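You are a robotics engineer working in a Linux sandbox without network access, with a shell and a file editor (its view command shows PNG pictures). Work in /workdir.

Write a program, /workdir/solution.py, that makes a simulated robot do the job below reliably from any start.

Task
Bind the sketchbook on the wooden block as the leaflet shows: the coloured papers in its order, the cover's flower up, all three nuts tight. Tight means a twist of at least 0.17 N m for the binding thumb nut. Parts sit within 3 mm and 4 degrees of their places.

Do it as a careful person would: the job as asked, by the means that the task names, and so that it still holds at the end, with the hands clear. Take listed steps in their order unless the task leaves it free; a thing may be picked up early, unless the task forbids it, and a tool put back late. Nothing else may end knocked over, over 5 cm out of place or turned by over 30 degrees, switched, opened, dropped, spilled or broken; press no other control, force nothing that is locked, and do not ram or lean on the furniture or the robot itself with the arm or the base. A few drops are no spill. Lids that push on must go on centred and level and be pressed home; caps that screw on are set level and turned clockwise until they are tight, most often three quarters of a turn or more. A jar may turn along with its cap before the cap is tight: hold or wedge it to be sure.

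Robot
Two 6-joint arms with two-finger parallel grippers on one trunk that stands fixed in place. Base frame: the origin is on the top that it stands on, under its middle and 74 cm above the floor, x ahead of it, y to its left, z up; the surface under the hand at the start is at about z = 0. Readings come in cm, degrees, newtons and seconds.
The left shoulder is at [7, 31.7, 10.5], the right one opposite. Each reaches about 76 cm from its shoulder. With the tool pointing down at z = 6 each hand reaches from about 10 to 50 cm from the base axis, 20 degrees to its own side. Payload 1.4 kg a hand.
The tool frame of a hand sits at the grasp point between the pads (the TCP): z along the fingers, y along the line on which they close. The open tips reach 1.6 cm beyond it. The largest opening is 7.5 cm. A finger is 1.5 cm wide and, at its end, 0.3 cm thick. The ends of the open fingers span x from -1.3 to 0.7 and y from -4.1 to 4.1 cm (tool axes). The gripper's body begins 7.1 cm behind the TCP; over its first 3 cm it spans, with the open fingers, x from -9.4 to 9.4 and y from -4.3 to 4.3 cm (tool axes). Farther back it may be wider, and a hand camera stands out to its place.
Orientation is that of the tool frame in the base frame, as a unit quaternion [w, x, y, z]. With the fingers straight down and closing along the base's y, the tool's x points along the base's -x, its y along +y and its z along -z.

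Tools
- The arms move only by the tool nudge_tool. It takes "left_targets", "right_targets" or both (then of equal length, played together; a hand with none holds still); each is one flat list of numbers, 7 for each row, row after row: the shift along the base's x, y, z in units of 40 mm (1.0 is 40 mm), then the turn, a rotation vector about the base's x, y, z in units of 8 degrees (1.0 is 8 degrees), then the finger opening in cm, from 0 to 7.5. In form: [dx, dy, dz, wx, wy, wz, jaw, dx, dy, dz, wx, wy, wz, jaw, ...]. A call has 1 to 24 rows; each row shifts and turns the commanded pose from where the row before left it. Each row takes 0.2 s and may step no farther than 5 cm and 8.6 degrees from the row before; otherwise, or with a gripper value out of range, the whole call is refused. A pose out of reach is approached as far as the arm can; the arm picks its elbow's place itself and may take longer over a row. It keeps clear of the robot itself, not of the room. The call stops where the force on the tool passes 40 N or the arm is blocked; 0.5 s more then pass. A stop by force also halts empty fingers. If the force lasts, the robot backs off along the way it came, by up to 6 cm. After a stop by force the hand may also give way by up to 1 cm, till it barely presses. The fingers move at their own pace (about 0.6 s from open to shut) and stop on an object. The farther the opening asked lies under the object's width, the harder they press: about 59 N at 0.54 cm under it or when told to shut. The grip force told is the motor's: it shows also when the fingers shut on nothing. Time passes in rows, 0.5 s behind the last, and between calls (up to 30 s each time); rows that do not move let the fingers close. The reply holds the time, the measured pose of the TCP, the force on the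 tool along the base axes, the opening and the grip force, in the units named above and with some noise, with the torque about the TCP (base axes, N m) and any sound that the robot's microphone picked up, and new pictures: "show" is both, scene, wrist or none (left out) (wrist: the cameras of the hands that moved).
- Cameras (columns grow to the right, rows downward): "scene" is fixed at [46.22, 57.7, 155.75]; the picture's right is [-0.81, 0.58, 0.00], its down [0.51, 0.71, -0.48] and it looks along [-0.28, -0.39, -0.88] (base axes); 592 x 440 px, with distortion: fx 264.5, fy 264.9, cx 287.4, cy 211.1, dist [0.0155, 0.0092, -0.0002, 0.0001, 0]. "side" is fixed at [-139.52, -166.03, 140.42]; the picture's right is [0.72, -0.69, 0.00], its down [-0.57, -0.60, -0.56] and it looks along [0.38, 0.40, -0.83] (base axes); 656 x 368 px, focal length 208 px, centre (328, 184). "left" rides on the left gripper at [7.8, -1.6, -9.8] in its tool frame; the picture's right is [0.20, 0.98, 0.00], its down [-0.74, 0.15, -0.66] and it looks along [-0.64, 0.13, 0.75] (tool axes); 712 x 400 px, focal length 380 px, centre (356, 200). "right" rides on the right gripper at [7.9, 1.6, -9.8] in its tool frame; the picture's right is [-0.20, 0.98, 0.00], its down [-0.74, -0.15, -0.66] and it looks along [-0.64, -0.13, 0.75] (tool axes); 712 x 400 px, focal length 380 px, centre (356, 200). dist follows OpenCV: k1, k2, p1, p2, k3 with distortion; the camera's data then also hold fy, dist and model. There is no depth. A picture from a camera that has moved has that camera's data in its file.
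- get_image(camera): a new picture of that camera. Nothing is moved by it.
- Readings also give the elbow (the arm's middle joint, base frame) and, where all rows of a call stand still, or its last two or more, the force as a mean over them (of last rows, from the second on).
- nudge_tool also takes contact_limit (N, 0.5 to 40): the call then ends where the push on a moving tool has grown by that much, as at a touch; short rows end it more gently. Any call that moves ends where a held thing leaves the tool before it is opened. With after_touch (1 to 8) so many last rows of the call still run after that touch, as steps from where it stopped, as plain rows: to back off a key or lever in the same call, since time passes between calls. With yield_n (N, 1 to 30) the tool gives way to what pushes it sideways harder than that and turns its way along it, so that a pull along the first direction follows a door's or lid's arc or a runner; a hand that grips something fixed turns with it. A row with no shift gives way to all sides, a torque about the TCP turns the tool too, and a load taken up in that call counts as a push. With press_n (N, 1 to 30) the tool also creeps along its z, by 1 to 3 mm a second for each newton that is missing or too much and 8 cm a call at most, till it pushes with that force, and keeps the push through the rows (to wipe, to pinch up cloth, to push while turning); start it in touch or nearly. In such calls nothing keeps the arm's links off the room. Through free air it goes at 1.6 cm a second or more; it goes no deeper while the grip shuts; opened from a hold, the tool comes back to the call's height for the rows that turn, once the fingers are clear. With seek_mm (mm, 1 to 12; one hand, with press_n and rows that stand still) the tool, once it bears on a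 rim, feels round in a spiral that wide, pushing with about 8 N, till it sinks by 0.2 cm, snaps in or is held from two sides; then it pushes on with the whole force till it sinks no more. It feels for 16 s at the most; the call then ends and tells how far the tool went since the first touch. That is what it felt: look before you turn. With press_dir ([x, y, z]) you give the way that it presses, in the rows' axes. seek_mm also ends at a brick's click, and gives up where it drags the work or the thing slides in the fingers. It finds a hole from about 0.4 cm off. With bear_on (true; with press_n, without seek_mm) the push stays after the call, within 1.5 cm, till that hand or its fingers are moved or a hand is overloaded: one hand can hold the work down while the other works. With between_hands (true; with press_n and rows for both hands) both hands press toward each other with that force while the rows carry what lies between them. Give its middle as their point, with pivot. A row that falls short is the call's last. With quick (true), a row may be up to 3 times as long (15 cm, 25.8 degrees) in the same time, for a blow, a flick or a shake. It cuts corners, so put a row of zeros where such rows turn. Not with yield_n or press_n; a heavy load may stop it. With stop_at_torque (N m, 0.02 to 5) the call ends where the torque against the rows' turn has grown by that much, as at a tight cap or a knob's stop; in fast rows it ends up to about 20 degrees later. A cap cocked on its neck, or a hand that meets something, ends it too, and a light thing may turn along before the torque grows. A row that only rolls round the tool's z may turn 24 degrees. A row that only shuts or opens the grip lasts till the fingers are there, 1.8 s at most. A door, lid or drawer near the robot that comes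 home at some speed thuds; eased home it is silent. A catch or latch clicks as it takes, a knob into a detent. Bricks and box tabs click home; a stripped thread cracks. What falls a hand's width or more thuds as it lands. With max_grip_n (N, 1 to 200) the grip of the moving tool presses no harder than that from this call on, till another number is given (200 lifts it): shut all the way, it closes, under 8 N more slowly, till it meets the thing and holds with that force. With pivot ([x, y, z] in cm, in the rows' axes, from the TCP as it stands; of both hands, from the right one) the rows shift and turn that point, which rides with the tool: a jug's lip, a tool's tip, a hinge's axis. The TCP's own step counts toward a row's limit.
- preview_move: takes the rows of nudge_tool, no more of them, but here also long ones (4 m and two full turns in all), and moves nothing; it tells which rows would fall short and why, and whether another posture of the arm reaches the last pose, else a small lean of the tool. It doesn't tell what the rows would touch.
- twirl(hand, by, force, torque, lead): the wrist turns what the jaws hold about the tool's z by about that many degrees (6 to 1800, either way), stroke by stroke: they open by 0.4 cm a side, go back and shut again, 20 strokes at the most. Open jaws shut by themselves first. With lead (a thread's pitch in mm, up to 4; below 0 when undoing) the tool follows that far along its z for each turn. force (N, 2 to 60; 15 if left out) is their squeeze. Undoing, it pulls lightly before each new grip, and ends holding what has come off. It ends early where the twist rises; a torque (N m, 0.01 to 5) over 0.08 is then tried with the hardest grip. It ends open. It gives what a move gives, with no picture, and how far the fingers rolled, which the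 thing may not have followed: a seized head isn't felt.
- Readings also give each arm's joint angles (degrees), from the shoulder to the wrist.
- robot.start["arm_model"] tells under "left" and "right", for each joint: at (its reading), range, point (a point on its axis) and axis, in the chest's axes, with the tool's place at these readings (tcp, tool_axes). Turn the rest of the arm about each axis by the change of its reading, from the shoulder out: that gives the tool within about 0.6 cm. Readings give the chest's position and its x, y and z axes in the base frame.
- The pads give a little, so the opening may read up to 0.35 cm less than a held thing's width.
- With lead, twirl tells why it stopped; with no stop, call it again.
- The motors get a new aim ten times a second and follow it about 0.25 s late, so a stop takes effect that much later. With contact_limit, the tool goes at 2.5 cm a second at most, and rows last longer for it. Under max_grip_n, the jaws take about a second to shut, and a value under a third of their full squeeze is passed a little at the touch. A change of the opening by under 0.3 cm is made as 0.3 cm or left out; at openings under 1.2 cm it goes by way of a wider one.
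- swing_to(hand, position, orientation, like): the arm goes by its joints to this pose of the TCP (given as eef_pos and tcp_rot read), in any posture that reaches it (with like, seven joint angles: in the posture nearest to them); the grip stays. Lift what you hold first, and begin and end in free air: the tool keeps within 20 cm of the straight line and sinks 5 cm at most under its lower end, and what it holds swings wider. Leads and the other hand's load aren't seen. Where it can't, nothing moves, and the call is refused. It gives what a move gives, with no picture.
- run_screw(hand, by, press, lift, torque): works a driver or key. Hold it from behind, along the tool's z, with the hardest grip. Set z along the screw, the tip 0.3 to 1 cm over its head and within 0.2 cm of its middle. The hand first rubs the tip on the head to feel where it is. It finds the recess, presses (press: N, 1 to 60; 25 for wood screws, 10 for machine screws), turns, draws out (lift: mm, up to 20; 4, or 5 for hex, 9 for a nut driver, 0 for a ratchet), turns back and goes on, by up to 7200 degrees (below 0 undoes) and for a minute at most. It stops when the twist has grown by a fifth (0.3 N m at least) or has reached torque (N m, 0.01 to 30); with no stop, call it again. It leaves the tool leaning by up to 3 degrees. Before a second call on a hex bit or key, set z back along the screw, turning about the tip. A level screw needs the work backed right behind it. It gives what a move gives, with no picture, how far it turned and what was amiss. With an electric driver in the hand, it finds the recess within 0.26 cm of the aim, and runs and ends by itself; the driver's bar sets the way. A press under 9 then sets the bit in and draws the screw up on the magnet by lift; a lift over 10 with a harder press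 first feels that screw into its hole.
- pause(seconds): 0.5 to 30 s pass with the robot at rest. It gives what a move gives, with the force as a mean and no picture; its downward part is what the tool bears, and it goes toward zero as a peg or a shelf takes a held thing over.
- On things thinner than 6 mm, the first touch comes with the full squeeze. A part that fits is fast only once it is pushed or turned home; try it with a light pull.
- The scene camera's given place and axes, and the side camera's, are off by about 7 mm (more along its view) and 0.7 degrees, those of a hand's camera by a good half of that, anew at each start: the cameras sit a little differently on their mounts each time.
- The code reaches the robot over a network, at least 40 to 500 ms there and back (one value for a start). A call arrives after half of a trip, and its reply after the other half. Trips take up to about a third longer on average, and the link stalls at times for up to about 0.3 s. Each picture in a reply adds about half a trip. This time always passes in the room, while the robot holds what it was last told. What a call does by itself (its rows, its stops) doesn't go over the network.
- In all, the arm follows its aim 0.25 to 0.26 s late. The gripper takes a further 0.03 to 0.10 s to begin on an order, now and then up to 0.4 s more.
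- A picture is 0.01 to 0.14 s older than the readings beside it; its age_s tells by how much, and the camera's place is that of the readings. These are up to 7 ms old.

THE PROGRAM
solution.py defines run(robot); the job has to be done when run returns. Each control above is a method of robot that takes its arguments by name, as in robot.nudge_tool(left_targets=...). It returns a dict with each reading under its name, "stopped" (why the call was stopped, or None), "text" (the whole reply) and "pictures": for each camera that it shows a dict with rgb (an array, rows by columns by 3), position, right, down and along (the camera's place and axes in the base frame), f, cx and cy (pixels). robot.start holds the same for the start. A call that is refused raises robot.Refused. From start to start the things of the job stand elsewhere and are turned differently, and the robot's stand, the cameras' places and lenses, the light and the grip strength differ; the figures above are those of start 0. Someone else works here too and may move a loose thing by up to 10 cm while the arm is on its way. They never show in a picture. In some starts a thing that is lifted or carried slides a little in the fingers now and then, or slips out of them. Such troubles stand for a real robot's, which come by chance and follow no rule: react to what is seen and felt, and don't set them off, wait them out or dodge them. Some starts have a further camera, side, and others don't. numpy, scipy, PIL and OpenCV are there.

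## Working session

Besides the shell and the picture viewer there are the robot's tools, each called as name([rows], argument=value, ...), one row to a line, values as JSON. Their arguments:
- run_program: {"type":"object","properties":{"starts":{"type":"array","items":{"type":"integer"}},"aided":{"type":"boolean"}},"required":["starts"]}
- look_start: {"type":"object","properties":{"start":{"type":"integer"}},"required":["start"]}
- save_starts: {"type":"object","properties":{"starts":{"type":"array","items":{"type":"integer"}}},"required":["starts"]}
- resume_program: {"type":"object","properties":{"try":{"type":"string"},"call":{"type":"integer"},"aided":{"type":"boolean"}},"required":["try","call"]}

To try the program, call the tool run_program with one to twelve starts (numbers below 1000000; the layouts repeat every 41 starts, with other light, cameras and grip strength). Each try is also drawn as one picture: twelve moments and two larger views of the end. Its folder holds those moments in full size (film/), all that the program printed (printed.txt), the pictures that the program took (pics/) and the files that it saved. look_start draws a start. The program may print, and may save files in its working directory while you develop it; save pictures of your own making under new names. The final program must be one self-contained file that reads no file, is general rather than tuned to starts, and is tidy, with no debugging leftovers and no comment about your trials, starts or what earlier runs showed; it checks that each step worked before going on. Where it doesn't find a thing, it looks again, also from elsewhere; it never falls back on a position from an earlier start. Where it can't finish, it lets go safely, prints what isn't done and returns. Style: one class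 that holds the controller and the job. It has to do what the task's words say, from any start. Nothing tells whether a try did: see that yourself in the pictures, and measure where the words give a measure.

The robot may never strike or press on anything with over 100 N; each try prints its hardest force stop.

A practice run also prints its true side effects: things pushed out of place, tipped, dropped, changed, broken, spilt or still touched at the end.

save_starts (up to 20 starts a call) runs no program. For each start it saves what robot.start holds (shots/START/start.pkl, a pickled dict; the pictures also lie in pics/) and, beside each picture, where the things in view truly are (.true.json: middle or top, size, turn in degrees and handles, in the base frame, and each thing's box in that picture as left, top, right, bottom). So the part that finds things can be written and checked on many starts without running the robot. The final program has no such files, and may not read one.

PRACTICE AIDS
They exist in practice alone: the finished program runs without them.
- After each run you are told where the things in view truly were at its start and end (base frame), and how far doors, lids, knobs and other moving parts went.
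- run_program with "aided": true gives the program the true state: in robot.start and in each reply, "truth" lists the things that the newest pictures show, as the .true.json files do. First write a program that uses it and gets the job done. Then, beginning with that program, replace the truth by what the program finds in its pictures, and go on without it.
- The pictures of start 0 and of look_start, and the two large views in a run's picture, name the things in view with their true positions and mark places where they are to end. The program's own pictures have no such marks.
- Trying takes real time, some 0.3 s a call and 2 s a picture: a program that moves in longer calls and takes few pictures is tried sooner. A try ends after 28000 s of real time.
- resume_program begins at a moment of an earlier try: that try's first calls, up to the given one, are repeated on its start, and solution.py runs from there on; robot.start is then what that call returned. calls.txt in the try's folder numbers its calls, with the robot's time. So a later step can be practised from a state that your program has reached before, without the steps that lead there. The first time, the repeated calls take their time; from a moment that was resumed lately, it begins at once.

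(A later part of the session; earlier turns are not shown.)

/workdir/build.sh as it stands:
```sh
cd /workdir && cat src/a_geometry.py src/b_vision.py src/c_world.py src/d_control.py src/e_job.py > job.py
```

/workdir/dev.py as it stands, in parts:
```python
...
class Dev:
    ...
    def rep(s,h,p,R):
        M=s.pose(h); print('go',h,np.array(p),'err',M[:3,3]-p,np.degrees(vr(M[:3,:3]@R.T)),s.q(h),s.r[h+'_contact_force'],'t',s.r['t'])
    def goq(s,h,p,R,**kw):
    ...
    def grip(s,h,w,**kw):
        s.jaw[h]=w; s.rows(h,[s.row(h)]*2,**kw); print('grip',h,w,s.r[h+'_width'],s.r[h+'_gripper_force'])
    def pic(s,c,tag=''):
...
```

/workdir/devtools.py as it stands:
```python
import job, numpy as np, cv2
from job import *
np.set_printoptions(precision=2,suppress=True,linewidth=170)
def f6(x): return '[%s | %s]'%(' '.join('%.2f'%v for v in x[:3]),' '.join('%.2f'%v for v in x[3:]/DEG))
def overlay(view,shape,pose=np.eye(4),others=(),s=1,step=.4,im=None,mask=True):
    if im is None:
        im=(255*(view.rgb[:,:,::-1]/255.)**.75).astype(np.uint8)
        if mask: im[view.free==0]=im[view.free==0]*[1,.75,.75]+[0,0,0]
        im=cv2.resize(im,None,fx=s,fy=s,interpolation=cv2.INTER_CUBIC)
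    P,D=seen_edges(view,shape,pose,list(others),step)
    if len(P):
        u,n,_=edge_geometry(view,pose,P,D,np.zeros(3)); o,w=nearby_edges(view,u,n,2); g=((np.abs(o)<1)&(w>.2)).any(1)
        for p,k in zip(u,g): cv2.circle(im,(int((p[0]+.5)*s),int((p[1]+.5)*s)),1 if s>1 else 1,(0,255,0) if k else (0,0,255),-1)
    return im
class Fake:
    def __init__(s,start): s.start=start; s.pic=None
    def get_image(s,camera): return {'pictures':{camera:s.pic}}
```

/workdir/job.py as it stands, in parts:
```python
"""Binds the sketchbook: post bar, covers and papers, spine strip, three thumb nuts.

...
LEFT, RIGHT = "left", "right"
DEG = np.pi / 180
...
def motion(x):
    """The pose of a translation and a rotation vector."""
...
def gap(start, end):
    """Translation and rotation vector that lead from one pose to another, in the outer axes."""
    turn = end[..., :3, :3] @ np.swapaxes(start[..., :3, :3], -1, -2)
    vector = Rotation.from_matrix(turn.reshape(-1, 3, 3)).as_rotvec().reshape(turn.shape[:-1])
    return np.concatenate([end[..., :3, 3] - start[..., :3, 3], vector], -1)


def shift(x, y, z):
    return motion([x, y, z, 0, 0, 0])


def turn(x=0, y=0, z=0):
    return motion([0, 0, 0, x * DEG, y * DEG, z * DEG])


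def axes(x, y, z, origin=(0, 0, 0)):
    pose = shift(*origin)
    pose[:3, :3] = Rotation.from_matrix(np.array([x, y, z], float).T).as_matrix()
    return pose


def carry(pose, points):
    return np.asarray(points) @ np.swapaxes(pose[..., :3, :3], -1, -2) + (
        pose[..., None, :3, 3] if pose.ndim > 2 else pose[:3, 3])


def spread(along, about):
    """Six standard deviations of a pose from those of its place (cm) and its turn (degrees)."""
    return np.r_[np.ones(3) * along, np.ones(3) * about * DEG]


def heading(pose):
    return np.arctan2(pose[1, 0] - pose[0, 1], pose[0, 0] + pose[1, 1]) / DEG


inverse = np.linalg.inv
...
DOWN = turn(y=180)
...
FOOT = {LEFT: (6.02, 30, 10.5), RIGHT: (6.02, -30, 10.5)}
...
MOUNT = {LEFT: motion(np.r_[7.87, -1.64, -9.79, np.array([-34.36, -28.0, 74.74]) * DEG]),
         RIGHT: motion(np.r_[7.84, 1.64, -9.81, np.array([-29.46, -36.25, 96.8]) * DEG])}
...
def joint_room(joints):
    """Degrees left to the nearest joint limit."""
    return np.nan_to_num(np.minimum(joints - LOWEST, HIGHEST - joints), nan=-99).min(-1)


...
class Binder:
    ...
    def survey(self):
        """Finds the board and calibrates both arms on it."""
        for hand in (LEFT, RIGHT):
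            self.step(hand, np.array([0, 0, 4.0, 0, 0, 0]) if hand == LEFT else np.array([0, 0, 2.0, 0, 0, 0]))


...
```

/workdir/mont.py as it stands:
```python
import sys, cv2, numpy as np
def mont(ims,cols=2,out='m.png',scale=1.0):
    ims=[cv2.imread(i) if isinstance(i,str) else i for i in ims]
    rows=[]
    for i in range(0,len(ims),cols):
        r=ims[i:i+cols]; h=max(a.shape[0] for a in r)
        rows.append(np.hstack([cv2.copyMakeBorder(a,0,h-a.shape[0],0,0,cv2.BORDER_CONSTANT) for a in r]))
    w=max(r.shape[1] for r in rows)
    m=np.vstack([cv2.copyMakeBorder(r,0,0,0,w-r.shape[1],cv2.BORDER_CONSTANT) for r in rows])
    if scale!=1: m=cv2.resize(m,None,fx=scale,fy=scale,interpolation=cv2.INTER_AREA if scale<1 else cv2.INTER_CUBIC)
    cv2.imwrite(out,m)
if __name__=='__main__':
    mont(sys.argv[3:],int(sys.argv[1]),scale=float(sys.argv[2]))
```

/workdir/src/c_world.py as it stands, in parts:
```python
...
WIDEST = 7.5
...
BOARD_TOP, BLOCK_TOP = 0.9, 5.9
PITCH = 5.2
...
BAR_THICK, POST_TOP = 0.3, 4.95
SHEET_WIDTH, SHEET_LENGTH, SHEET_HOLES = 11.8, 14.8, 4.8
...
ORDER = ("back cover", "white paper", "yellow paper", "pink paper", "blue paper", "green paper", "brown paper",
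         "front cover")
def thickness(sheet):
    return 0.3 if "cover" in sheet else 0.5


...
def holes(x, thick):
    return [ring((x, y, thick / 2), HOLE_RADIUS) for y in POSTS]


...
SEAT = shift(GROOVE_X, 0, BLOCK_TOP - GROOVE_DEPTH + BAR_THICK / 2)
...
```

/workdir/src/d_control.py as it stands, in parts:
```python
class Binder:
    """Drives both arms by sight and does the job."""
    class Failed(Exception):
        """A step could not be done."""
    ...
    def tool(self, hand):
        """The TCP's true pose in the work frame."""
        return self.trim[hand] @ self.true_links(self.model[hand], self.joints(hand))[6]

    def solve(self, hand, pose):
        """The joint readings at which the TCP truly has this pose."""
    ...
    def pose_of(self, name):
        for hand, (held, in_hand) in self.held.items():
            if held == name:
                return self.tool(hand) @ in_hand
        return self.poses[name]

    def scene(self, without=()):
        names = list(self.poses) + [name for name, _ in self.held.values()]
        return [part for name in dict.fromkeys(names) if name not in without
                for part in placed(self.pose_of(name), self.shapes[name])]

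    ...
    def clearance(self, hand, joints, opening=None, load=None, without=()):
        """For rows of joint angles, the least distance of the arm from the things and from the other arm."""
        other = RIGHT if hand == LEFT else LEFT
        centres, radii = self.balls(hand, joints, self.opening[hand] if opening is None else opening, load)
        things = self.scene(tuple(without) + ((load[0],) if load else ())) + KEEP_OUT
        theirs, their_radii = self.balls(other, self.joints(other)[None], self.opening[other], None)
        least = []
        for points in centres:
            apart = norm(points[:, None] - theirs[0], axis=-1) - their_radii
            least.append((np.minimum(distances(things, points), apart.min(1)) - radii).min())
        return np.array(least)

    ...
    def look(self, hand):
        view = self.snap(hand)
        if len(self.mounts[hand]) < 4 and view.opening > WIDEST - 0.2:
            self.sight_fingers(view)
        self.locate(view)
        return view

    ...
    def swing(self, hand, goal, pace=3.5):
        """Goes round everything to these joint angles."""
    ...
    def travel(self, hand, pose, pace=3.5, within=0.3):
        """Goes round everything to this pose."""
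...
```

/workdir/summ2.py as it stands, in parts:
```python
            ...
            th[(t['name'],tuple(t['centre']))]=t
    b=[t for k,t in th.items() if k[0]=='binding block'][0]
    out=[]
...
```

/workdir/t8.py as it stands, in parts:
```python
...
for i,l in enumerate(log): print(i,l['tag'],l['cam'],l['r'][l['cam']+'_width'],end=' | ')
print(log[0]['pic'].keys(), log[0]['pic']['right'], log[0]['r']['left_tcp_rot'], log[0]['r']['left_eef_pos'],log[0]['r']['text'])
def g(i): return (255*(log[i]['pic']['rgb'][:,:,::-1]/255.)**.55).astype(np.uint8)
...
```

```bash
cd /workdir && cat > src/e_job.py <<'E'
    def hold_at(self, hand, goal):
        """The TCP's pose that puts what the hand holds at the goal."""
        return goal @ inverse(self.held[hand][1])

    def note_held(self, hand, pose):
        self.held[hand] = (self.held[hand][0], inverse(self.tool(hand)) @ pose)

    def take(self, hand, name):
        self.held[hand] = (name, inverse(self.tool(hand)) @ self.pose_of(name))
        self.poses.pop(name, None)

    def let_go(self, hand, opening, lands=None):
        name = self.held[hand][0]
        self.poses[name] = self.pose_of(name) if lands is None else lands
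        del self.held[hand]
        self.jaws(hand, opening)

    # Getting to know the table.

    def survey(self):
        """Finds the board and calibrates both arms on it."""
        self.step(LEFT, np.array([0, 0, 4.0, 0, 0, 0]))
        views = []
        for posture in SURVEY[LEFT]:
            self.swing(LEFT, posture)
            views.append(self.look(LEFT))
        if len(self.sightings[LEFT]) < 4:
            raise self.Failed("the board was not found")
        self.swing(LEFT, PARKED[LEFT])
        base = motion(self.model[LEFT][:6])
        self.prior[RIGHT][:2] = carry(base, np.subtract(FOOT[RIGHT], FOOT[LEFT]))[:2]
        self.prior[RIGHT][5] = self.model[LEFT][5]
        self.doubt[RIGHT][:2] = 2.5
        self.model[RIGHT] = self.prior[RIGHT].copy()
        self.covariance[RIGHT] = np.diag(self.doubt[RIGHT] ** 2)
        self.step(RIGHT, np.array([-2.0, 0, 3.0, 0, 0, 0]))
        for posture in SURVEY[RIGHT]:
            self.swing(RIGHT, posture)
            self.look(RIGHT)
        if len(self.sightings[RIGHT]) < 3:
            raise self.Failed("the right camera did not find the board")
        self.travel(RIGHT, shift(-6, 0, 19) @ turn(y=15) @ RIGHT_GRASP)
        self.look(RIGHT)
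        self.swing(RIGHT, PARKED[RIGHT])
        return views

    # Picking things up from above with the left hand.

    def choose_grasp(self, name, grasps, opening, goals):
        """The best of the (cost, grasp) pairs that can both fetch the thing and put it at the goals."""
        pose, best = self.poses[name], (-99, None, None)
        for cost, flip, grasp in sorted(grasps, key=lambda option: option[0]):
            if -cost < best[0]:
                break
            there = pose @ turn(z=flip) @ grasp
            tools = [there, there @ shift(0, 0, -2.5), there @ shift(0, 0, -APPROACH), shift(0, 0, 4) @ there]
            joints = np.array([self.solve(LEFT, tool) for tool in tools + [goal @ grasp for goal in goals]])
            room = joint_room(joints).min()
            if room > 2:
                free = self.clearance(LEFT, joints[:4], opening, without=[name, "board"]).min()
                score = min(room - 8, 0) / 4 + 4 * min(free - 0.6, 0) - cost
                if free > 0 and score > best[0]:
                    best = score, flip, grasp
        if best[2] is None:
            raise self.Failed("there is no way to grasp the " + name)
        self.poses[name] = pose @ turn(z=best[1])
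        return best[2]

    def fetch(self, name, grasps, opening, goals, width, **grip):
        """Grasps a thing that lies somewhere; looks again on the way, as it may have been moved."""
        for _ in range(5):
            if name not in self.poses:
                self.find(name)
            grasp = self.choose_grasp(name, grasps, opening, goals)
            self.jaws(LEFT, opening)
            self.travel(LEFT, self.poses[name] @ grasp @ shift(0, 0, -APPROACH))
            for back in (2.2, 0):
                fit = self.sight([self.look(LEFT)], name, spread((0.3, 0.3, 0.1), (1, 1, 2)), tries=1500)
                if fit.share < 0.6 or fit.matched < 12:
                    del self.poses[name]
                    break
                self.poses[name] = fit.pose
                self.line(LEFT, fit.pose @ grasp @ shift(0, 0, -back), pace=0.8, within=0.07)
            else:
                if width - 0.4 < self.jaws(LEFT, 0, **grip) < width + 0.3:
                    self.take(LEFT, name)
                    if self.step(LEFT, np.array([0, 0, 4.0, 0, 0, 0]), pace=0.8):
                        return
                self.held.pop(LEFT, None)
                self.poses.pop(name, None)
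                self.jaws(LEFT, opening)
            self.step(LEFT, np.r_[-2.5 * self.tool(LEFT)[:3, 2], 0, 0, 0])
        raise self.Failed("the %s could not be picked up" % name)

    def align(self, hand, goal, watch, within, rounds=5):
        """Brings what the hand holds to the goal; watch gives the pose at which it is seen."""
        for attempt in range(rounds + 1):
            pose = watch()
            self.note_held(hand, pose)
            rest = gap(pose, goal)
            off = np.abs(rest[:2]).max() + PITCH * abs(rest[5])
            if off < within and abs(rest[2]) < 0.15 or attempt == rounds:
                return off
            self.line(hand, self.hold_at(hand, goal), pace=0.6, within=within / 2)

    def watch_held(self, doubt):
        fit = self.sight([self.look(LEFT)], self.held[LEFT][0], doubt, tries=1500)
        if fit.share < 0.5:
            raise self.Failed("the %s is not in the hand" % self.held[LEFT][0])
        return fit.pose

    # The post bar.

    def seat_bar(self):
        grasps = [(abs(yaw) / 40 + abs(lean - 5) / 20, flip, shift(0, 0, 3.6) @ turn(z=yaw) @ DOWN @ turn(y=-lean))
                  for flip in (0, 180) for yaw in range(-60, 61, 20) for lean in (-15, -5, 5, 15, 25, 35)]
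        self.fetch("bar", grasps, 2.6, [SEAT, shift(0, 0, 3) @ SEAT], 0.6)
        self.travel(LEFT, self.hold_at(LEFT, shift(0, 0, 3) @ SEAT), pace=2.5)
        self.align(LEFT, shift(0, 0, 1.5) @ SEAT, lambda: self.watch_held(spread(0.3, 2)), 0.15)
        self.align(LEFT, shift(0, 0, 0.55) @ SEAT, lambda: self.watch_held(spread(0.1, 0.5)), 0.04)
        self.step(LEFT, np.array([0, 0, -0.75, 0, 0, 0]), pace=0.15)
        self.note_held(LEFT, self.watch_held(spread(0.2, 1)))
        self.let_go(LEFT, 2.6, SEAT)
        self.step(LEFT, np.r_[-4 * self.tool(LEFT)[:3, 2], 0, 0, 0])
        self.poses["bar"] = self.sight([self.look(LEFT)], "bar", spread(0.2, 1)).pose

    # The covers and papers.

    def draw_sheet(self, name):
        """The left hand lifts a sheet out of the rack by its inner top corner."""
        self.jaws(LEFT, SHEET_OPENING)
        self.travel(LEFT, self.poses[name] @ LEFT_GRASP @ shift(0, 0, -APPROACH))
        fit = self.sight([self.look(LEFT)], name, spread((0.05, 0.3, 0.15), (0.3, 1.5, 0.3)))
        self.poses[name] = fit.pose
        self.line(LEFT, fit.pose @ LEFT_GRASP, pace=1)
        self.jaws(LEFT, 0)
        self.take(LEFT, name)
        foot = carry(fit.pose, [SHEET_WIDTH / 2, 0, 0])
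        for up, lean in ((3.8, 2), (6, 11), (10, 18), (15.5, 30)):
            goal = shift(0, 0, up) @ shift(*foot) @ turn(y=-lean) @ shift(*-foot) @ fit.pose
            self.line(LEFT, self.hold_at(LEFT, goal), pace=1.2, within=9)

    def pass_sheet(self, name):
        """The right hand takes the sheet over by the edge that will overhang the block."""
        self.travel(LEFT, self.hold_at(LEFT, HANDOVER), pace=2.5)
        self.jaws(RIGHT, SHEET_OPENING)
        self.travel(RIGHT, self.pose_of(name) @ RIGHT_GRASP @ shift(0, 3, -6))
        fit = self.sight([self.snap(RIGHT)], name, spread(0.6, 3), tries=3000)
        self.note_held(LEFT, fit.pose)
        self.line(RIGHT, fit.pose @ RIGHT_GRASP @ shift(0, 0, -4.5))
        self.line(RIGHT, fit.pose @ RIGHT_GRASP, pace=1)
        self.jaws(RIGHT, 0)
        self.take(RIGHT, name)
        del self.held[LEFT]
        self.jaws(LEFT, SHEET_OPENING)
        self.step(LEFT, np.r_[-4.5 * self.tool(LEFT)[:3, 2], 0, 0, 0])

    def watch_sheet(self, name, doubt):
        shape = self.shapes[name] + holes(SHEET_HOLES, thickness(name))
        fit = self.sight([self.snap(LEFT)], name, doubt, shape, tries=3000)
        if fit.share < 0.5:
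            raise self.Failed("the %s is not in the hand" % name)
        return fit.pose

    def thread_sheet(self, name, stack):
        """The right hand slips the sheet over the posts while the left camera watches from above."""
        self.travel(LEFT, WATCH @ inverse(MOUNT[LEFT]))
        self.jaws(LEFT, WIDEST)
        view = self.look(LEFT)
        bar = self.poses["bar"] = self.sight([view], "bar", spread((0.08, 0.08, 0.02), (0.1, 1.5, 0.3))).pose
        thick, tips = thickness(name), carry(bar, [0, 0, POST_TOP])
        drop = np.clip(tips[2] - 1 - thick - stack, 0.2, 1.2)
        tilt = np.arcsin((1.55 - drop) / (SHEET_WIDTH / 2 + SHEET_HOLES)) / DEG

        def over(height):
            on_post = carry(bar, [0, 0, min(height, tips[2]) - bar[2, 3]])
            return (shift(on_post[0], on_post[1], height + thick / 2) @ turn(z=heading(bar)) @ turn(y=tilt)
                    @ shift(-SHEET_HOLES, 0, 0))

        self.travel(RIGHT, self.hold_at(RIGHT, over(tips[2] + 3)), pace=2.5)
        self.align(RIGHT, over(tips[2] + 1.2), lambda: self.watch_sheet(name, spread(0.6, 3)), 0.3)
        self.align(RIGHT, over(tips[2] + 0.35), lambda: self.watch_sheet(name, spread(0.15, 0.7)), 0.07)
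        for height in np.linspace(tips[2] - 0.8, stack + drop, int((tips[2] - 0.8 - stack - drop) / 1.2) + 2):
            self.line(RIGHT, self.hold_at(RIGHT, over(height)), pace=0.3, within=9)
            self.note_held(RIGHT, self.watch_sheet(name, spread(0.15, 0.7)))
        lies = shift(bar[0, 3], bar[1, 3], stack + thick / 2) @ turn(z=heading(bar)) @ shift(-SHEET_HOLES, 0, 0)
        self.let_go(RIGHT, thick + 0.7, lies)
        self.step(RIGHT, np.r_[-4.5 * self.tool(RIGHT)[:3, 2], 0, 0, 0], pace=0.5)
        self.watch_sheet(name, spread(0.15, 0.7))
        self.swing(RIGHT, PARKED[RIGHT])

    def lay_sheet(self, name):
        stack = BLOCK_TOP + sum(thickness(below) for below in ORDER[:ORDER.index(name)])
        self.draw_sheet(name)
        self.pass_sheet(name)
        self.thread_sheet(name, stack)


def run(robot):
    Binder(robot).work()
E
cat >> src/c_world.py <<'E'
# Postures and grasps.

SURVEY = {LEFT: ([20, 0, 82, 85, -40, -90], [45, 0, 82, 85, -40, -90], [70, 0, 82, 85, -40, -90],
                 [-5, 0, 82, 85, -40, -90], [-30, 0, 82, 85, -40, -90], [-30, -20, 102, 80, 0, -30],
                 [-20, -20, 102, 85, 40, 90], [15, 10, 72, 85, 40, 90], [30, -20, 102, 75, 0, 30]),
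          RIGHT: ([60, 25, 50, 85, 40, 90], [45, 15, 67, 85, 40, 90], [60, 20, 62, 70, 0, 0],
                  [70, 20, 62, 85, -40, -90])}
PARKED = {LEFT: [60, -15, 92, 75, 0, 0], RIGHT: [25, -25, 120, 15, 0, 90]}
APPROACH = 5.5
SHEET_OPENING = 2.6
ALONG_SHEET = axes((0, 1, 0), (0, 0, 1), (1, 0, 0))
LEFT_GRASP = shift(-4.3, 5.8, 0) @ turn(z=-35) @ ALONG_SHEET
RIGHT_GRASP = shift(-5.0, -4.5, 0) @ turn(z=22) @ ALONG_SHEET
HANDOVER = shift(-2, -16, 24) @ turn(z=30) @ turn(y=20)
WATCH = shift(1, 0, 32) @ turn(z=225) @ turn(x=170) @ turn(y=-10)


E
sh build.sh
cat > devrun.py <<'E'
import sys,pickle,time,os,traceback
from devtools import *
class Proxy:
    def __init__(s,robot,n=0):
        s.r=robot; s.start=robot.start; s.Refused=robot.Refused; s.n=n; s.truth={}; s.f=open('dev.log','w'); s.upd(robot.start); s.t=0
    def upd(s,r):
        if r.get('truth'): s.last=r['truth']
    def log(s,*a): print('%3d'%s.n,*a,file=s.f,flush=True)
    def __getattr__(s,k):
        fn=getattr(s.r,k)
        def call(**kw):
            try: r=fn(**kw)
            except Exception as e: s.log('REFUSED',k,e); raise
            s.n+=1; s.upd(r); s.t=r.get('t',s.t)
            extra=[l for l in r.get('text','').split('\n') if l and not l.startswith(('t:','left','right','chest','head'))] if k!='get_image' else []
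            if r.get('stopped') or extra: s.log('  !!',k,r.get('stopped'),extra)
            return r
        return call
class Dev(Binder):
    def log(s,*a): s.robot.log(*a)
    def tr(s,name):
        key={'bar':'post bar','strip':'spine strip','block':'binding block'}.get(name,'binding thumb nut' if 'nut' in name else name+' block' if 'paper' in name else name)
        return [t for t in getattr(s.robot,'last',[]) if t['name']==key]
    def B(s):
        if not hasattr(s,'_B'): t=s.tr('block')[0]['centre']; s._B=np.array([t[0],t[1],0])
        return s._B
    def trs(s,name):
        try: return ' truth '+' '.join('%s y%.0f t%.0f'%(np.array(t['centre'])-s.B(),t['yaw'],t['tilt']) for t in s.tr(name)) if s.tr(name) else ''
        except Exception: return ''
    def snap(s,hand):
        v=super().snap(hand); v.n=s.robot.n; return v
    def keep(s,v):
        os.makedirs('views',exist_ok=True)
        pickle.dump(dict(view={k:x for k,x in vars(v).items() if k not in('log','distances','rgb','free')},poses={n:s.pose_of(n) for n in list(s.poses)+[h[0] for h in s.held.values()]},model=s.model[v.hand],truth=getattr(s.robot,'last',None),free=np.packbits(v.free)),open('views/%04d.pkl'%v.n,'wb'))
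    def locate(s,v):
        c=v.camera; f=super().locate(v); s.log('locate',v.hand,'%.2f %d'%(f.share,f.matched),'' if v.located else 'NO',f6(gap(c,v.camera))); s.keep(v); return f
    def sight(s,views,name,doubt,shape=None,expected=None,**kw):
        e=s.pose_of(name) if expected is None else expected; f=super().sight(views,name,doubt,shape,expected,**kw); v=views[-1]
        s.log('sight',name,'%.2f %d'%(f.share,f.matched),'at',f6(gap(np.eye(4),f.pose)),'d',f6(gap(e,f.pose))+s.trs(name)); s.keep(v)
        os.makedirs('ov',exist_ok=True); im=overlay(v,shape or s.shapes[name],f.pose,s.scene([name]),s=2,step=.3); cv2.imwrite('ov/%04d_%s.jpg'%(v.n,name.replace(' ','_')),im); return f
    def stat(s,h): return 'F%s T%s w%.2f'%(np.round(s.state[h+'_contact_force'],0),np.array(s.state[h+'_ft_torque']),s.state[h+'_width'])
    def line(s,h,pose,*a,**k):
        s.inl=1; r=super().line(h,pose,*a,**k); s.inl=0; s.log(' line',h,pose[:3,3],'err',f6(gap(pose,s.tool(h))),s.stat(h),'room %.0f'%joint_room(s.joints(h))); return r
    def step(s,h,c,*a,**k):
        t=s.tool(h); r=super().step(h,c,*a,**k)
        if not getattr(s,'inl',0): s.log(' step',h,f6(c),'went',f6(gap(t,s.tool(h))),s.stat(h))
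        return r
    def route(s,h,g,*a,**k):
        t=time.time(); r=super().route(h,g,*a,**k); s.log(' route',h,len(r)-2,'vias to',g.round(),'%.1fs'%(time.time()-t)); return r
    def jaws(s,h,o,**k):
        r=super().jaws(h,o,**k); s.log(' jaws',h,o,s.stat(h),'g',s.state[h+'_gripper_force']); return r
    def mark(s,tag):
        s.log('MARK',tag,'t',s.robot.t); print('mark',tag,s.robot.n)
        pickle.dump({k:v for k,v in vars(s).items() if k!='robot'},open('state_%d.pkl'%s.robot.n,'wb'))
    @classmethod
    def resume(c,robot,run,n):
        s=c.__new__(c); s.__dict__.update(pickle.load(open('/workdir/runs/%s/state_%d.pkl'%(run,n),'rb'))); s.robot=Proxy(robot,n)
        if 'left_eef_pos' in robot.start: s.state=robot.start
        return s
E
cat > solution.py <<'E'
import sys; sys.path.insert(0,'/workdir')
from devrun import *
class A(Dev):
    def find(s,name):
        t=s.known[name]; s.poses[name]=shift(*(np.array(t['centre'])-s.B()-[0,0,2.4]))@turn(z=t['yaw']-90)
    def locate(s,v):
        f=super().locate(v)
        for t in s.tr('bar'): s.known={'bar':t}
        if s.tr('block'): s.B()
        return f
def run(robot):
    s=A(Proxy(robot))
    try:
        s.survey(); s.mark('survey')
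        s.seat_bar(); s.mark('bar')
        s.lay_sheet(ORDER[0]); s.mark('sheet0')
    except Exception: traceback.print_exc(limit=-2,file=sys.stdout)
E
```

```text
(no output)
```

run_program(starts=[2], aided=true)

```text
start 2: the program ran to its end; ended at 256 s after 158 calls; force stops 0; side effects: none; picture: runs/008_start2/film.png
truly, at the start (base frame, cm): post bar middle [22.2, 66.4, 3.5], turned -132.0 degrees; back cover middle [37.8, 8.5, 6.8], turned 90.0 degrees; white paper block middle [41.8, 59.5, 6.8], turned 90.0 degrees; yellow paper block middle [45.8, 8.5, 6.8], turned 90.0 degrees; pink paper block middle [45.8, 59.5, 6.8], turned 90.0 degrees; blue paper block middle [33.8, 8.5, 6.8], turned 90.0 degrees; green paper block middle [37.8, 59.5, 6.8], turned 90.0 degrees; brown paper block middle [41.8, 8.5, 6.8], turned 90.0 degrees; front cover middle [33.8, 59.5, 6.8], turned 90.0 degrees; spine strip middle [25.5, 7.0, 2.2], turned -90.0 degrees; binding thumb nut middle [29.8, 21.0, 1.5], turned -48.0 degrees; binding thumb nut middle [20.2, 29.0, 1.5], turned 28.0 degrees; binding thumb nut middle [26.8, 33.8, 1.5], turned -8.0 degrees; yellow t-shirt middle [43.7, -21.0, 2.2], its own corners (two of the hem, then the upper outer ends) [[38.7, -23.3, 0.3], [44.1, -20.4, 0.2], [46.9, -27.2, 0.1], [39.3, -9.5, 0.1]], the middle of its top edge [48.2, -17.5, 0.2], 22% lying open; bookbinding board middle [35.0, 34.0, 2.0], turned -90.0 degrees; binding block middle [41.0, 34.0, 3.4], turned -90.0 degrees
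truly, at the end (base frame, cm): post bar middle [43.6, 34.0, 8.0], turned 90.0 degrees; back cover middle [38.8, 33.9, 6.1], turned 90.0 degrees; white paper block middle [41.8, 59.5, 6.8], turned 90.0 degrees; yellow paper block middle [45.8, 8.5, 6.8], turned 90.0 degrees; pink paper block middle [45.8, 59.5, 6.8], turned 90.0 degrees; blue paper block middle [33.8, 8.5, 6.8], turned 90.0 degrees; green paper block middle [37.8, 59.5, 6.8], turned 90.0 degrees; brown paper block middle [41.8, 8.5, 6.8], turned 90.0 degrees; front cover middle [33.8, 59.5, 6.8], turned 90.0 degrees; spine strip middle [25.5, 7.0, 2.2], turned -90.0 degrees; binding thumb nut middle [29.8, 21.0, 1.5], turned -48.0 degrees; binding thumb nut middle [20.2, 29.0, 1.5], turned 28.0 degrees; binding thumb nut middle [26.8, 33.8, 1.5], turned -8.0 degrees; binding block middle [41.0, 34.0, 3.4], turned -90.0 degrees; bookbinding board middle [35.0, 34.0, 2.0], turned -90.0 degrees; bookbinding leaflet middle [61.5, 40.1, 13.3], turned -90.0 degrees
mark survey 34
mark bar 85
mark sheet0 158
```

```bash
cd /workdir && awk '$1>=33' runs/008_start2/dev.log | cut -c1-215
```

```text
 33 locate right 0.88 216  [-0.03 -0.21 0.14 | 0.54 0.14 0.54]
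 33  route right 0 vias to [ 25. -25. 120.  15.   0.  90.] 0.0s
 34 MARK survey t 77.5
 35  jaws left 2.6 F[-1.  0.  0.] T[ 0.01 -0.03 -0.07] w2.64 g 0.0
 35  route left 0 vias to [ 70.  29.  72.  75.   5. -69.] 0.1s
 37  line left [-18.44  32.08  10.18] err [-0.05 0.09 -0.08 | -0.10 -0.13 0.31] F[ 1. -1. -0.] T[0.   0.   0.03] w2.64 room 13
 38 locate left 0.87 207  [0.10 -0.16 0.05 | -0.21 -0.20 -0.35]
 38 sight bar 0.88 296 at [-18.79 32.39 1.15 | 0.27 -0.19 138.08] d [0.01 -0.01 0.05 | 0.21 0.14 0.08] truth [-18.8  32.4   3.5] y-132 t0
 40  line left [-18.63  32.24   6.94] err [0.02 -0.02 -0.04 | -0.06 0.12 -0.08] F[ 1. -0.  1.] T[-0.04 -0.02  0.  ] w2.64 room 21
 41 locate left 0.84 199  [0.05 0.03 -0.01 | 0.11 0.13 0.14]
 41 sight bar 0.88 297 at [-18.77 32.38 1.19 | 0.44 -0.28 138.12] d [0.01 -0.01 0.04 | 0.11 0.09 0.04] truth [-18.8  32.4   3.5] y-132 t0
 43  line left [-18.76  32.36   4.79] err [-0.02 0.01 -0.03 | -0.01 -0.00 0.04] F[ 0. -1.  0.] T[-0.03 -0.02 -0.04] w2.64 room 25
 44  jaws left 0 F[-1. -3. -1.] T[-0.01 -0.04  0.02] w0.46 g 57.9
 45  step left [0.00 0.00 4.00 | 0.00 0.00 0.00] went [-0.07 0.12 3.76 | -0.00 -0.00 0.00] F[ 0.  2. -2.] T[ 0.02 -0.03  0.01] w0.46
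 45  route left 2 vias to [ 6. 28. 70. 75. -1.  5.] 0.3s
 48  line left [ 2.76 -0.05 12.27] err [-0.07 0.00 -0.06 | -0.19 0.08 -0.23] F[ 1.  0. -0.] T[0.   0.04 0.  ] w0.46 room 13
 49 locate left 0.93 148  [-0.03 -0.02 -0.16 | 0.03 -0.23 0.05]
 49 sight bar 0.84 245 at [2.52 -0.15 8.63 | -0.36 0.34 -0.16] d [-0.12 -0.13 0.06 | -0.19 0.46 0.04] truth [ 2.5 -0.1 11. ] y90 t1
 53  line left [ 2.85  0.07 10.71] err [-0.02 0.03 -0.02 | 0.20 0.01 -0.02] F[ 4.  1. -0.] T[-0.01 -0.01 -0.01] w0.46 room 17
 54 locate left 0.89 175  [-0.03 0.04 -0.06 | 0.09 -0.02 0.02]
 54 sight bar 0.82 239 at [2.68 0.11 7.15 | 0.24 0.22 0.06] d [0.02 0.01 -0.02 | -0.04 0.19 0.08] truth [2.7 0.1 9.5] y90 t0
 55 locate left 0.92 182  [-0.00 -0.00 0.00 | 0.00 -0.00 0.00]
 55 sight bar 0.82 238 at [2.67 0.11 7.16 | 0.27 0.23 0.09] d [-0.00 0.00 0.00 | 0.03 0.02 0.02] truth [2.7 0.1 9.5] y90 t0
 59  line left [2.82 0.06 9.77] err [0.05 -0.04 0.04 | 0.05 -0.22 -0.04] F[-3.  0. -3.] T[ 0.04 -0.03  0.01] w0.46 room 19
 60 locate left 0.97 174  [0.02 0.06 0.03 | -0.00 -0.04 0.16]
 60 sight bar 0.83 242 at [2.80 0.04 6.41 | 0.03 -0.31 0.03] d [0.02 -0.00 0.03 | -0.01 -0.05 -0.08] truth [2.8 0.1 8.8] y90 t0
 64  line left [2.8  0.06 9.74] err [-0.13 -0.05 -0.09 | -0.08 0.14 0.03] F[-2.  0. -2.] T[-0.04  0.    0.02] w0.46 room 19
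 65 locate left 0.90 161  [0.04 -0.01 0.01 | 0.04 0.06 -0.01]
 65 sight bar 0.82 238 at [2.55 -0.06 6.19 | -0.03 0.10 -0.10] d [-0.04 -0.00 -0.02 | 0.01 -0.09 -0.12] truth [2.5 0.  8.5] y90 t0
 69  line left [2.85 0.06 9.77] err [0.02 0.02 -0.00 | -0.04 0.10 -0.10] F[ 2.  0. -0.] T[-0.01  0.   -0.01] w0.46 room 19
 70 locate left 0.95 169  [-0.02 -0.02 -0.02 | -0.02 0.00 -0.15]
 70 sight bar 0.81 237 at [2.58 -0.05 6.22 | -0.09 0.45 -0.21] d [-0.11 -0.02 -0.05 | -0.04 0.34 0.03] truth [2.6 0.  8.6] y90 t0
 74  line left [2.95 0.08 9.81] err [-0.04 -0.01 0.02 | 0.02 -0.00 -0.21] F[ 2.  0. -2.] T[-0.03  0.04  0.  ] w0.46 room 19
 75 locate left 0.99 172  [-0.02 -0.04 0.00 | -0.06 -0.05 0.02]
 75 sight bar 0.86 250 at [2.74 -0.02 6.35 | 0.01 -0.19 -0.06] d [0.10 0.04 0.02 | 0.04 -0.14 0.13] truth [2.7 0.  8.7] y90 t0
 79  line left [2.86 0.04 9.79] err [-0.08 -0.01 -0.06 | -0.00 0.15 0.05] F[-3. -0. -3.] T[-0.04 -0.02 -0.01] w0.46 room 19
 80 locate left 0.97 172  [-0.01 -0.00 0.03 | 0.03 -0.08 -0.05]
 80 sight bar 0.84 244 at [2.66 -0.02 6.37 | -0.01 -0.04 -0.06] d [0.04 -0.00 0.08 | -0.03 -0.11 -0.06] truth [2.7 0.  8.7] y90 t0
 81  step left [0.00 0.00 -0.75 | 0.00 0.00 0.00] went [-0.00 0.04 -0.62 | -0.00 -0.00 0.00] F[3. 0. 6.] T[0.04 0.08 0.  ] w0.46
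 82 locate left 0.86 170  [0.01 -0.01 0.01 | 0.02 0.03 -0.05]
 82 sight bar 0.76 146 at [2.66 -0.01 5.71 | 0.20 -0.41 0.05] d [0.00 -0.01 -0.04 | 0.19 -0.41 0.15] truth [2.6 0.  8. ] y90 t0
 83  jaws left 2.6 F[ 1. -0.  1.] T[-0.04  0.03  0.01] w2.57 g 0.1
 84  step left [-0.41 -0.01 3.98 | 0.00 0.00 0.00] went [-0.22 0.05 4.03 | -0.01 -0.12 0.11] F[-1. -0. -1.] T[ 0.04 -0.04  0.03] w2.57
 85 locate left 0.81 351  [0.08 -0.01 0.01 | 0.01 0.22 0.08]
 85 sight bar 0.78 112 at [2.67 -0.01 5.64 | -0.33 0.26 -0.21] d [-0.03 -0.01 -0.11 | -0.33 0.26 -0.21] truth [2.7 0.  8. ] y90 t0
 85 MARK bar t 143.4
 86  jaws left 2.6 F[-1.  0.  0.] T[-0.03 -0.01  0.  ] w2.57 g 0.1
 86  route left 1 vias to [-12.   8.  90.  72. -35.  74.] 0.1s
 88 locate left 0.76 545  [0.06 0.16 -0.15 | -0.12 -0.05 0.31]
 88 sight back cover 0.93 200 at [-3.14 -25.88 6.61 | 0.09 89.73 0.28] d [0.06 -0.38 -0.19 | 0.24 -0.27 0.12] truth [ -3.2 -25.5   6.8] y90 t90
 90  line left [ -3.17 -20.1   10.93] err [0.05 -0.04 0.02 | -0.16 -0.18 -0.10] F[-3.  1. -2.] T[-0.03 -0.01 -0.02] w2.57 room 31
 91  jaws left 0 F[-3.  0.  1.] T[-0.01  0.01 -0.01] w0.20 g 58.3
 92  line left [ -3.48 -20.05  14.71] err [0.00 -0.02 -0.20 | -0.07 -0.06 0.13] F[3. 0. 0.] T[ 0.01  0.01 -0.02] w0.20 room 26
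 93  line left [ -5.07 -20.05  16.73] err [-0.03 0.03 -0.01 | 0.28 0.56 -0.50] F[3. 0. 1.] T[ 0.04  0.03 -0.06] w0.20 room 31
 94  line left [ -6.28 -20.05  20.42] err [-0.05 -0.11 0.02 | 0.02 0.04 0.22] F[ 2. -0.  1.] T[0.03 0.02 0.03] w0.20 room 32
 95  line left [ -8.23 -20.05  25.05] err [-0.09 0.13 -0.08 | 0.20 0.09 0.06] F[1. 0. 1.] T[ 0.01  0.05 -0.02] w0.20 room 34
 95  route left 0 vias to [-49. -45. 137.  17.  40.  61.] 0.1s
 97  jaws right 2.6 F[0. 0. 2.] T[ 0.01 -0.02  0.02] w2.64 g 0.0
 97  route right 0 vias to [ 42.  -4. 107.   7.  10.  97.] 0.0s
 99  line right [ -6.22 -26.46  30.43] err [-0.03 0.09 0.06 | -0.01 -0.06 0.36] F[ 1. -0.  1.] T[-0.01  0.   -0.01] w2.64 room 21
100 sight back cover 0.96 116 at [-1.28 -15.45 23.57 | -5.11 18.86 30.02] d [0.54 0.72 -0.48 | 0.12 -0.44 0.58] truth [ -2.2 -15.9  24.3] y119 t160
104  line right [ -5.63 -25.16  26.61] err [0.05 0.08 -0.08 | 0.11 0.20 0.10] F[ 1.  0. -1.] T[-0.01 -0.02  0.02] w2.64 room 21
107  line right [ -3.09 -21.72  25.23] err [0.05 -0.01 -0.10 | -0.04 -0.17 -0.08] F[ 1. -0.  2.] T[-0.02  0.04  0.02] w2.64 room 21
108  jaws right 0 F[-1. -2.  1.] T[-0.07  0.16  0.09] w0.22 g 58.0
109  jaws left 2.6 F[-1.  1.  0.] T[ 0.04  0.03 -0.03] w2.60 g 0.0
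110  step left [-4.29 0.52 1.26 | 0.00 0.00 0.00] went [-4.13 0.43 1.66 | -0.32 -1.39 0.02] F[ 1. -0. -1.] T[-0.05  0.   -0.01] w2.60
110  route left 2 vias to [ 30.   2.  97.  61. -28. -95.] 0.4s
113  line left [ 1.27  2.82 19.65] err [0.06 0.02 0.02 | -0.10 0.06 0.02] F[-3. -2. -3.] T[ 0.06 -0.01  0.02] w2.60 room 23
114  jaws left 7.5 F[1. 1. 1.] T[ 0.   -0.02 -0.04] w7.48 g 0.0
115 locate left 0.81 382  [-0.04 0.34 0.08 | -0.27 -0.24 0.12]
115 sight bar 0.76 110 at [2.57 -0.02 5.64 | -0.26 2.07 -0.26] d [-0.11 -0.00 0.00 | 0.07 1.81 -0.05] truth [2.7 0.  8. ] y90 t0
115  route right 2 vias to [ 73.  49.  83. -38. -51.  95.] 3.6s
118  line right [-6.97 -4.45 14.41] err [0.03 0.08 0.01 | 0.25 -0.41 -0.17] F[-0. -4.  0.] T[-0.01  0.04  0.  ] w0.20 room 23
119 sight back cover 0.99 170 at [-3.20 0.43 14.28 | -1.02 0.94 -1.18] d [-1.20 0.34 0.32 | -1.29 -0.52 -0.75] truth [-3.1  0.3 14.3] y89 t179
122  line right [-5.71 -4.84 12.2 ] err [0.04 0.01 -0.08 | 0.03 0.02 0.05] F[ 1.  3. -0.] T[-0.05  0.02  0.  ] w0.20 room 21
123 sight back cover 0.97 171 at [-2.34 0.15 11.80 | -0.03 1.79 -0.05] d [-0.32 0.12 -0.21 | -0.07 -0.11 0.16] truth [-2.3  0.1 11.9] y90 t178
124  line right [-5.4  -4.94 12.41] err [0.01 -0.02 -0.07 | 0.07 -0.07 -0.04] F[-0.  1.  1.] T[-0.03  0.01 -0.02] w0.20 room 21
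125 sight back cover 0.99 170 at [-1.97 -0.05 12.01 | -0.03 1.75 -0.36] d [0.07 -0.05 -0.02 | -0.10 -0.06 -0.06] truth [-1.9 -0.1 12.1] y90 t178
126 sight back cover 0.99 169 at [-1.97 -0.05 12.02 | 0.00 1.73 -0.36] d [0.01 -0.00 0.01 | 0.03 -0.02 -0.00] truth [-1.9 -0.1 12.1] y90 t178
130  line right [-5.47 -4.9  11.58] err [-0.10 0.03 -0.18 | 0.00 0.15 -0.03] F[ 1.  2. -0.] T[-0.03  0.03  0.  ] w0.20 room 21
131 sight back cover 0.99 174 at [-1.95 -0.01 11.12 | -0.03 1.69 -0.40] d [0.20 -0.06 0.06 | -0.04 -0.34 -0.11] truth [-1.9 -0.1 11.2] y90 t177
135  line right [-5.65 -4.84 11.53] err [-0.02 -0.03 0.01 | -0.01 -0.01 0.04] F[0. 0. 1.] T[-0.01  0.01  0.04] w0.20 room 21
136 sight back cover 0.98 172 at [-2.02 -0.06 11.17 | 0.23 1.81 -0.31] d [0.05 -0.05 -0.08 | 0.23 -0.05 -0.10] truth [-2.  -0.2 11.2] y90 t177
140  line right [-5.69 -4.8  11.63] err [0.04 0.01 0.17 | 0.29 -0.40 0.04] F[ 0. -1.  1.] T[-0.04  0.02  0.02] w0.20 room 21
141 sight back cover 0.99 173 at [-2.05 0.05 11.59 | 0.81 2.03 -0.23] d [-0.04 0.01 0.13 | 0.51 0.56 -0.02] truth [-2.   0.  11.6] y90 t177
145  line right [-5.65 -4.81 11.51] err [0.02 -0.01 0.00 | -0.17 0.02 -0.15] F[-2. -3. -0.] T[-0.02  0.01  0.  ] w0.20 room 22
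146 sight back cover 0.98 171 at [-2.07 0.04 11.22 | -0.36 1.67 -0.20] d [-0.05 0.03 -0.01 | -0.19 -0.23 0.21] truth [-2.  -0.1 11.3] y90 t178
147  line right [-5.65 -4.83 10.37] err [0.01 0.02 0.11 | -0.06 -0.21 0.24] F[ 0. -0.  1.] T[-0.07  0.01  0.04] w0.20 room 22
148 sight back cover 0.91 162 at [-2.07 0.01 10.25 | 0.99 1.68 -0.14] d [0.01 -0.04 0.04 | 1.05 0.02 -0.14] truth [-2.   0.  10.3] y90 t178
149  line right [-5.68 -4.8   9.52] err [0.00 0.07 0.20 | 0.61 -0.03 -0.00] F[-0. -0.  1.] T[-0.03 -0.01  0.03] w0.20 room 22
150 sight back cover 0.90 161 at [-2.08 0.08 9.43 | 0.33 1.59 -0.10] d [0.02 -0.01 -0.03 | -0.28 -0.26 0.15] truth [-2.   0.   9.5] y90 t178
151  line right [-5.75 -4.78  8.65] err [-0.09 0.03 -0.10 | -0.32 0.06 0.06] F[-1. -3.  1.] T[-0.03  0.02  0.01] w0.20 room 21
152 sight back cover 0.95 173 at [-2.15 0.01 8.14 | -0.52 1.91 -0.33] d [0.08 -0.03 -0.02 | -0.20 -0.02 -0.12] truth [-2.1  0.   8.2] y90 t177
153  line right [-5.85 -4.77  7.76] err [0.06 -0.02 -0.18 | -0.48 0.10 0.01] F[0. 0. 0.] T[-0.07  0.    0.01] w0.20 room 21
154 sight back cover 0.94 170 at [-2.17 -0.01 7.20 | -0.24 2.00 -0.26] d [-0.06 0.00 0.02 | 0.24 0.02 -0.01] truth [-2.1 -0.1  7.3] y90 t177
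155  jaws right 1.0 F[0. 0. 0.] T[-0.07  0.03  0.04] w1.01 g 0.4
156  step right [-4.16 -1.70 0.21 | 0.00 0.00 0.00] went [-4.25 -1.72 -0.09 | -0.25 -0.09 0.23] F[ 1.  4. -3.] T[-0.05  0.01  0.03] w0.99
157 sight back cover 0.97 193 at [-2.27 -0.08 6.34 | 0.28 3.24 0.22] d [-0.04 -0.08 0.29 | 0.29 3.24 0.48] truth [-2.2 -0.1  6.5] y90 t176
157  route right 1 vias to [ 25. -25. 120.  15.   0.  90.] 0.1s
158 MARK sheet0 t 255.6
```

View /workdir/runs/008_start2/film.png

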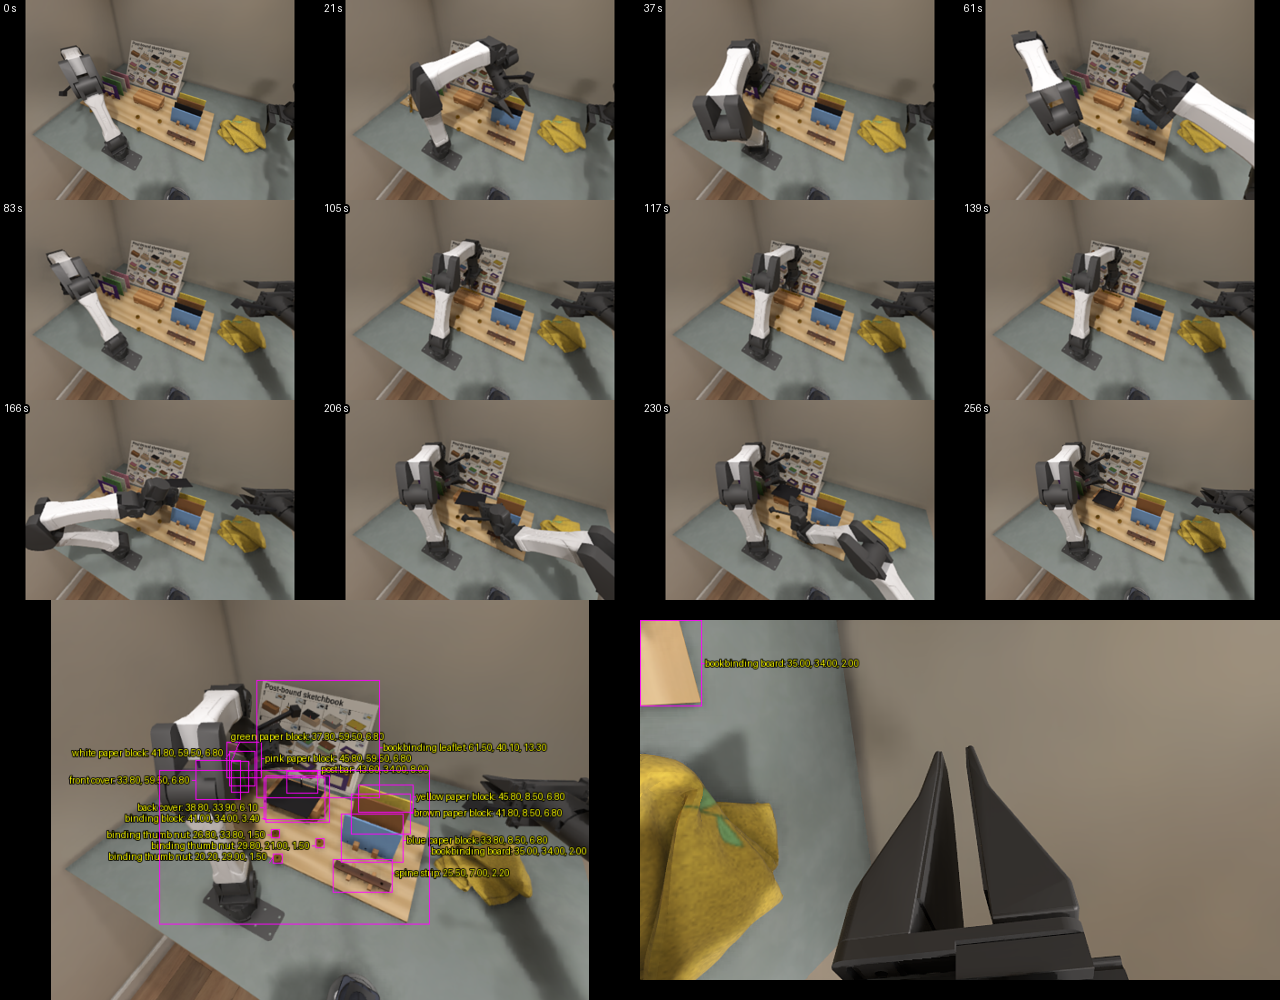

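```bash
cd /workdir && R=runs/008_start2/ov; python mont.py 2 0.65 $R/0041* $R/0080* $R/0088* $R/0100* $R/0115* $R/0146*
```

```text
(no output)
```

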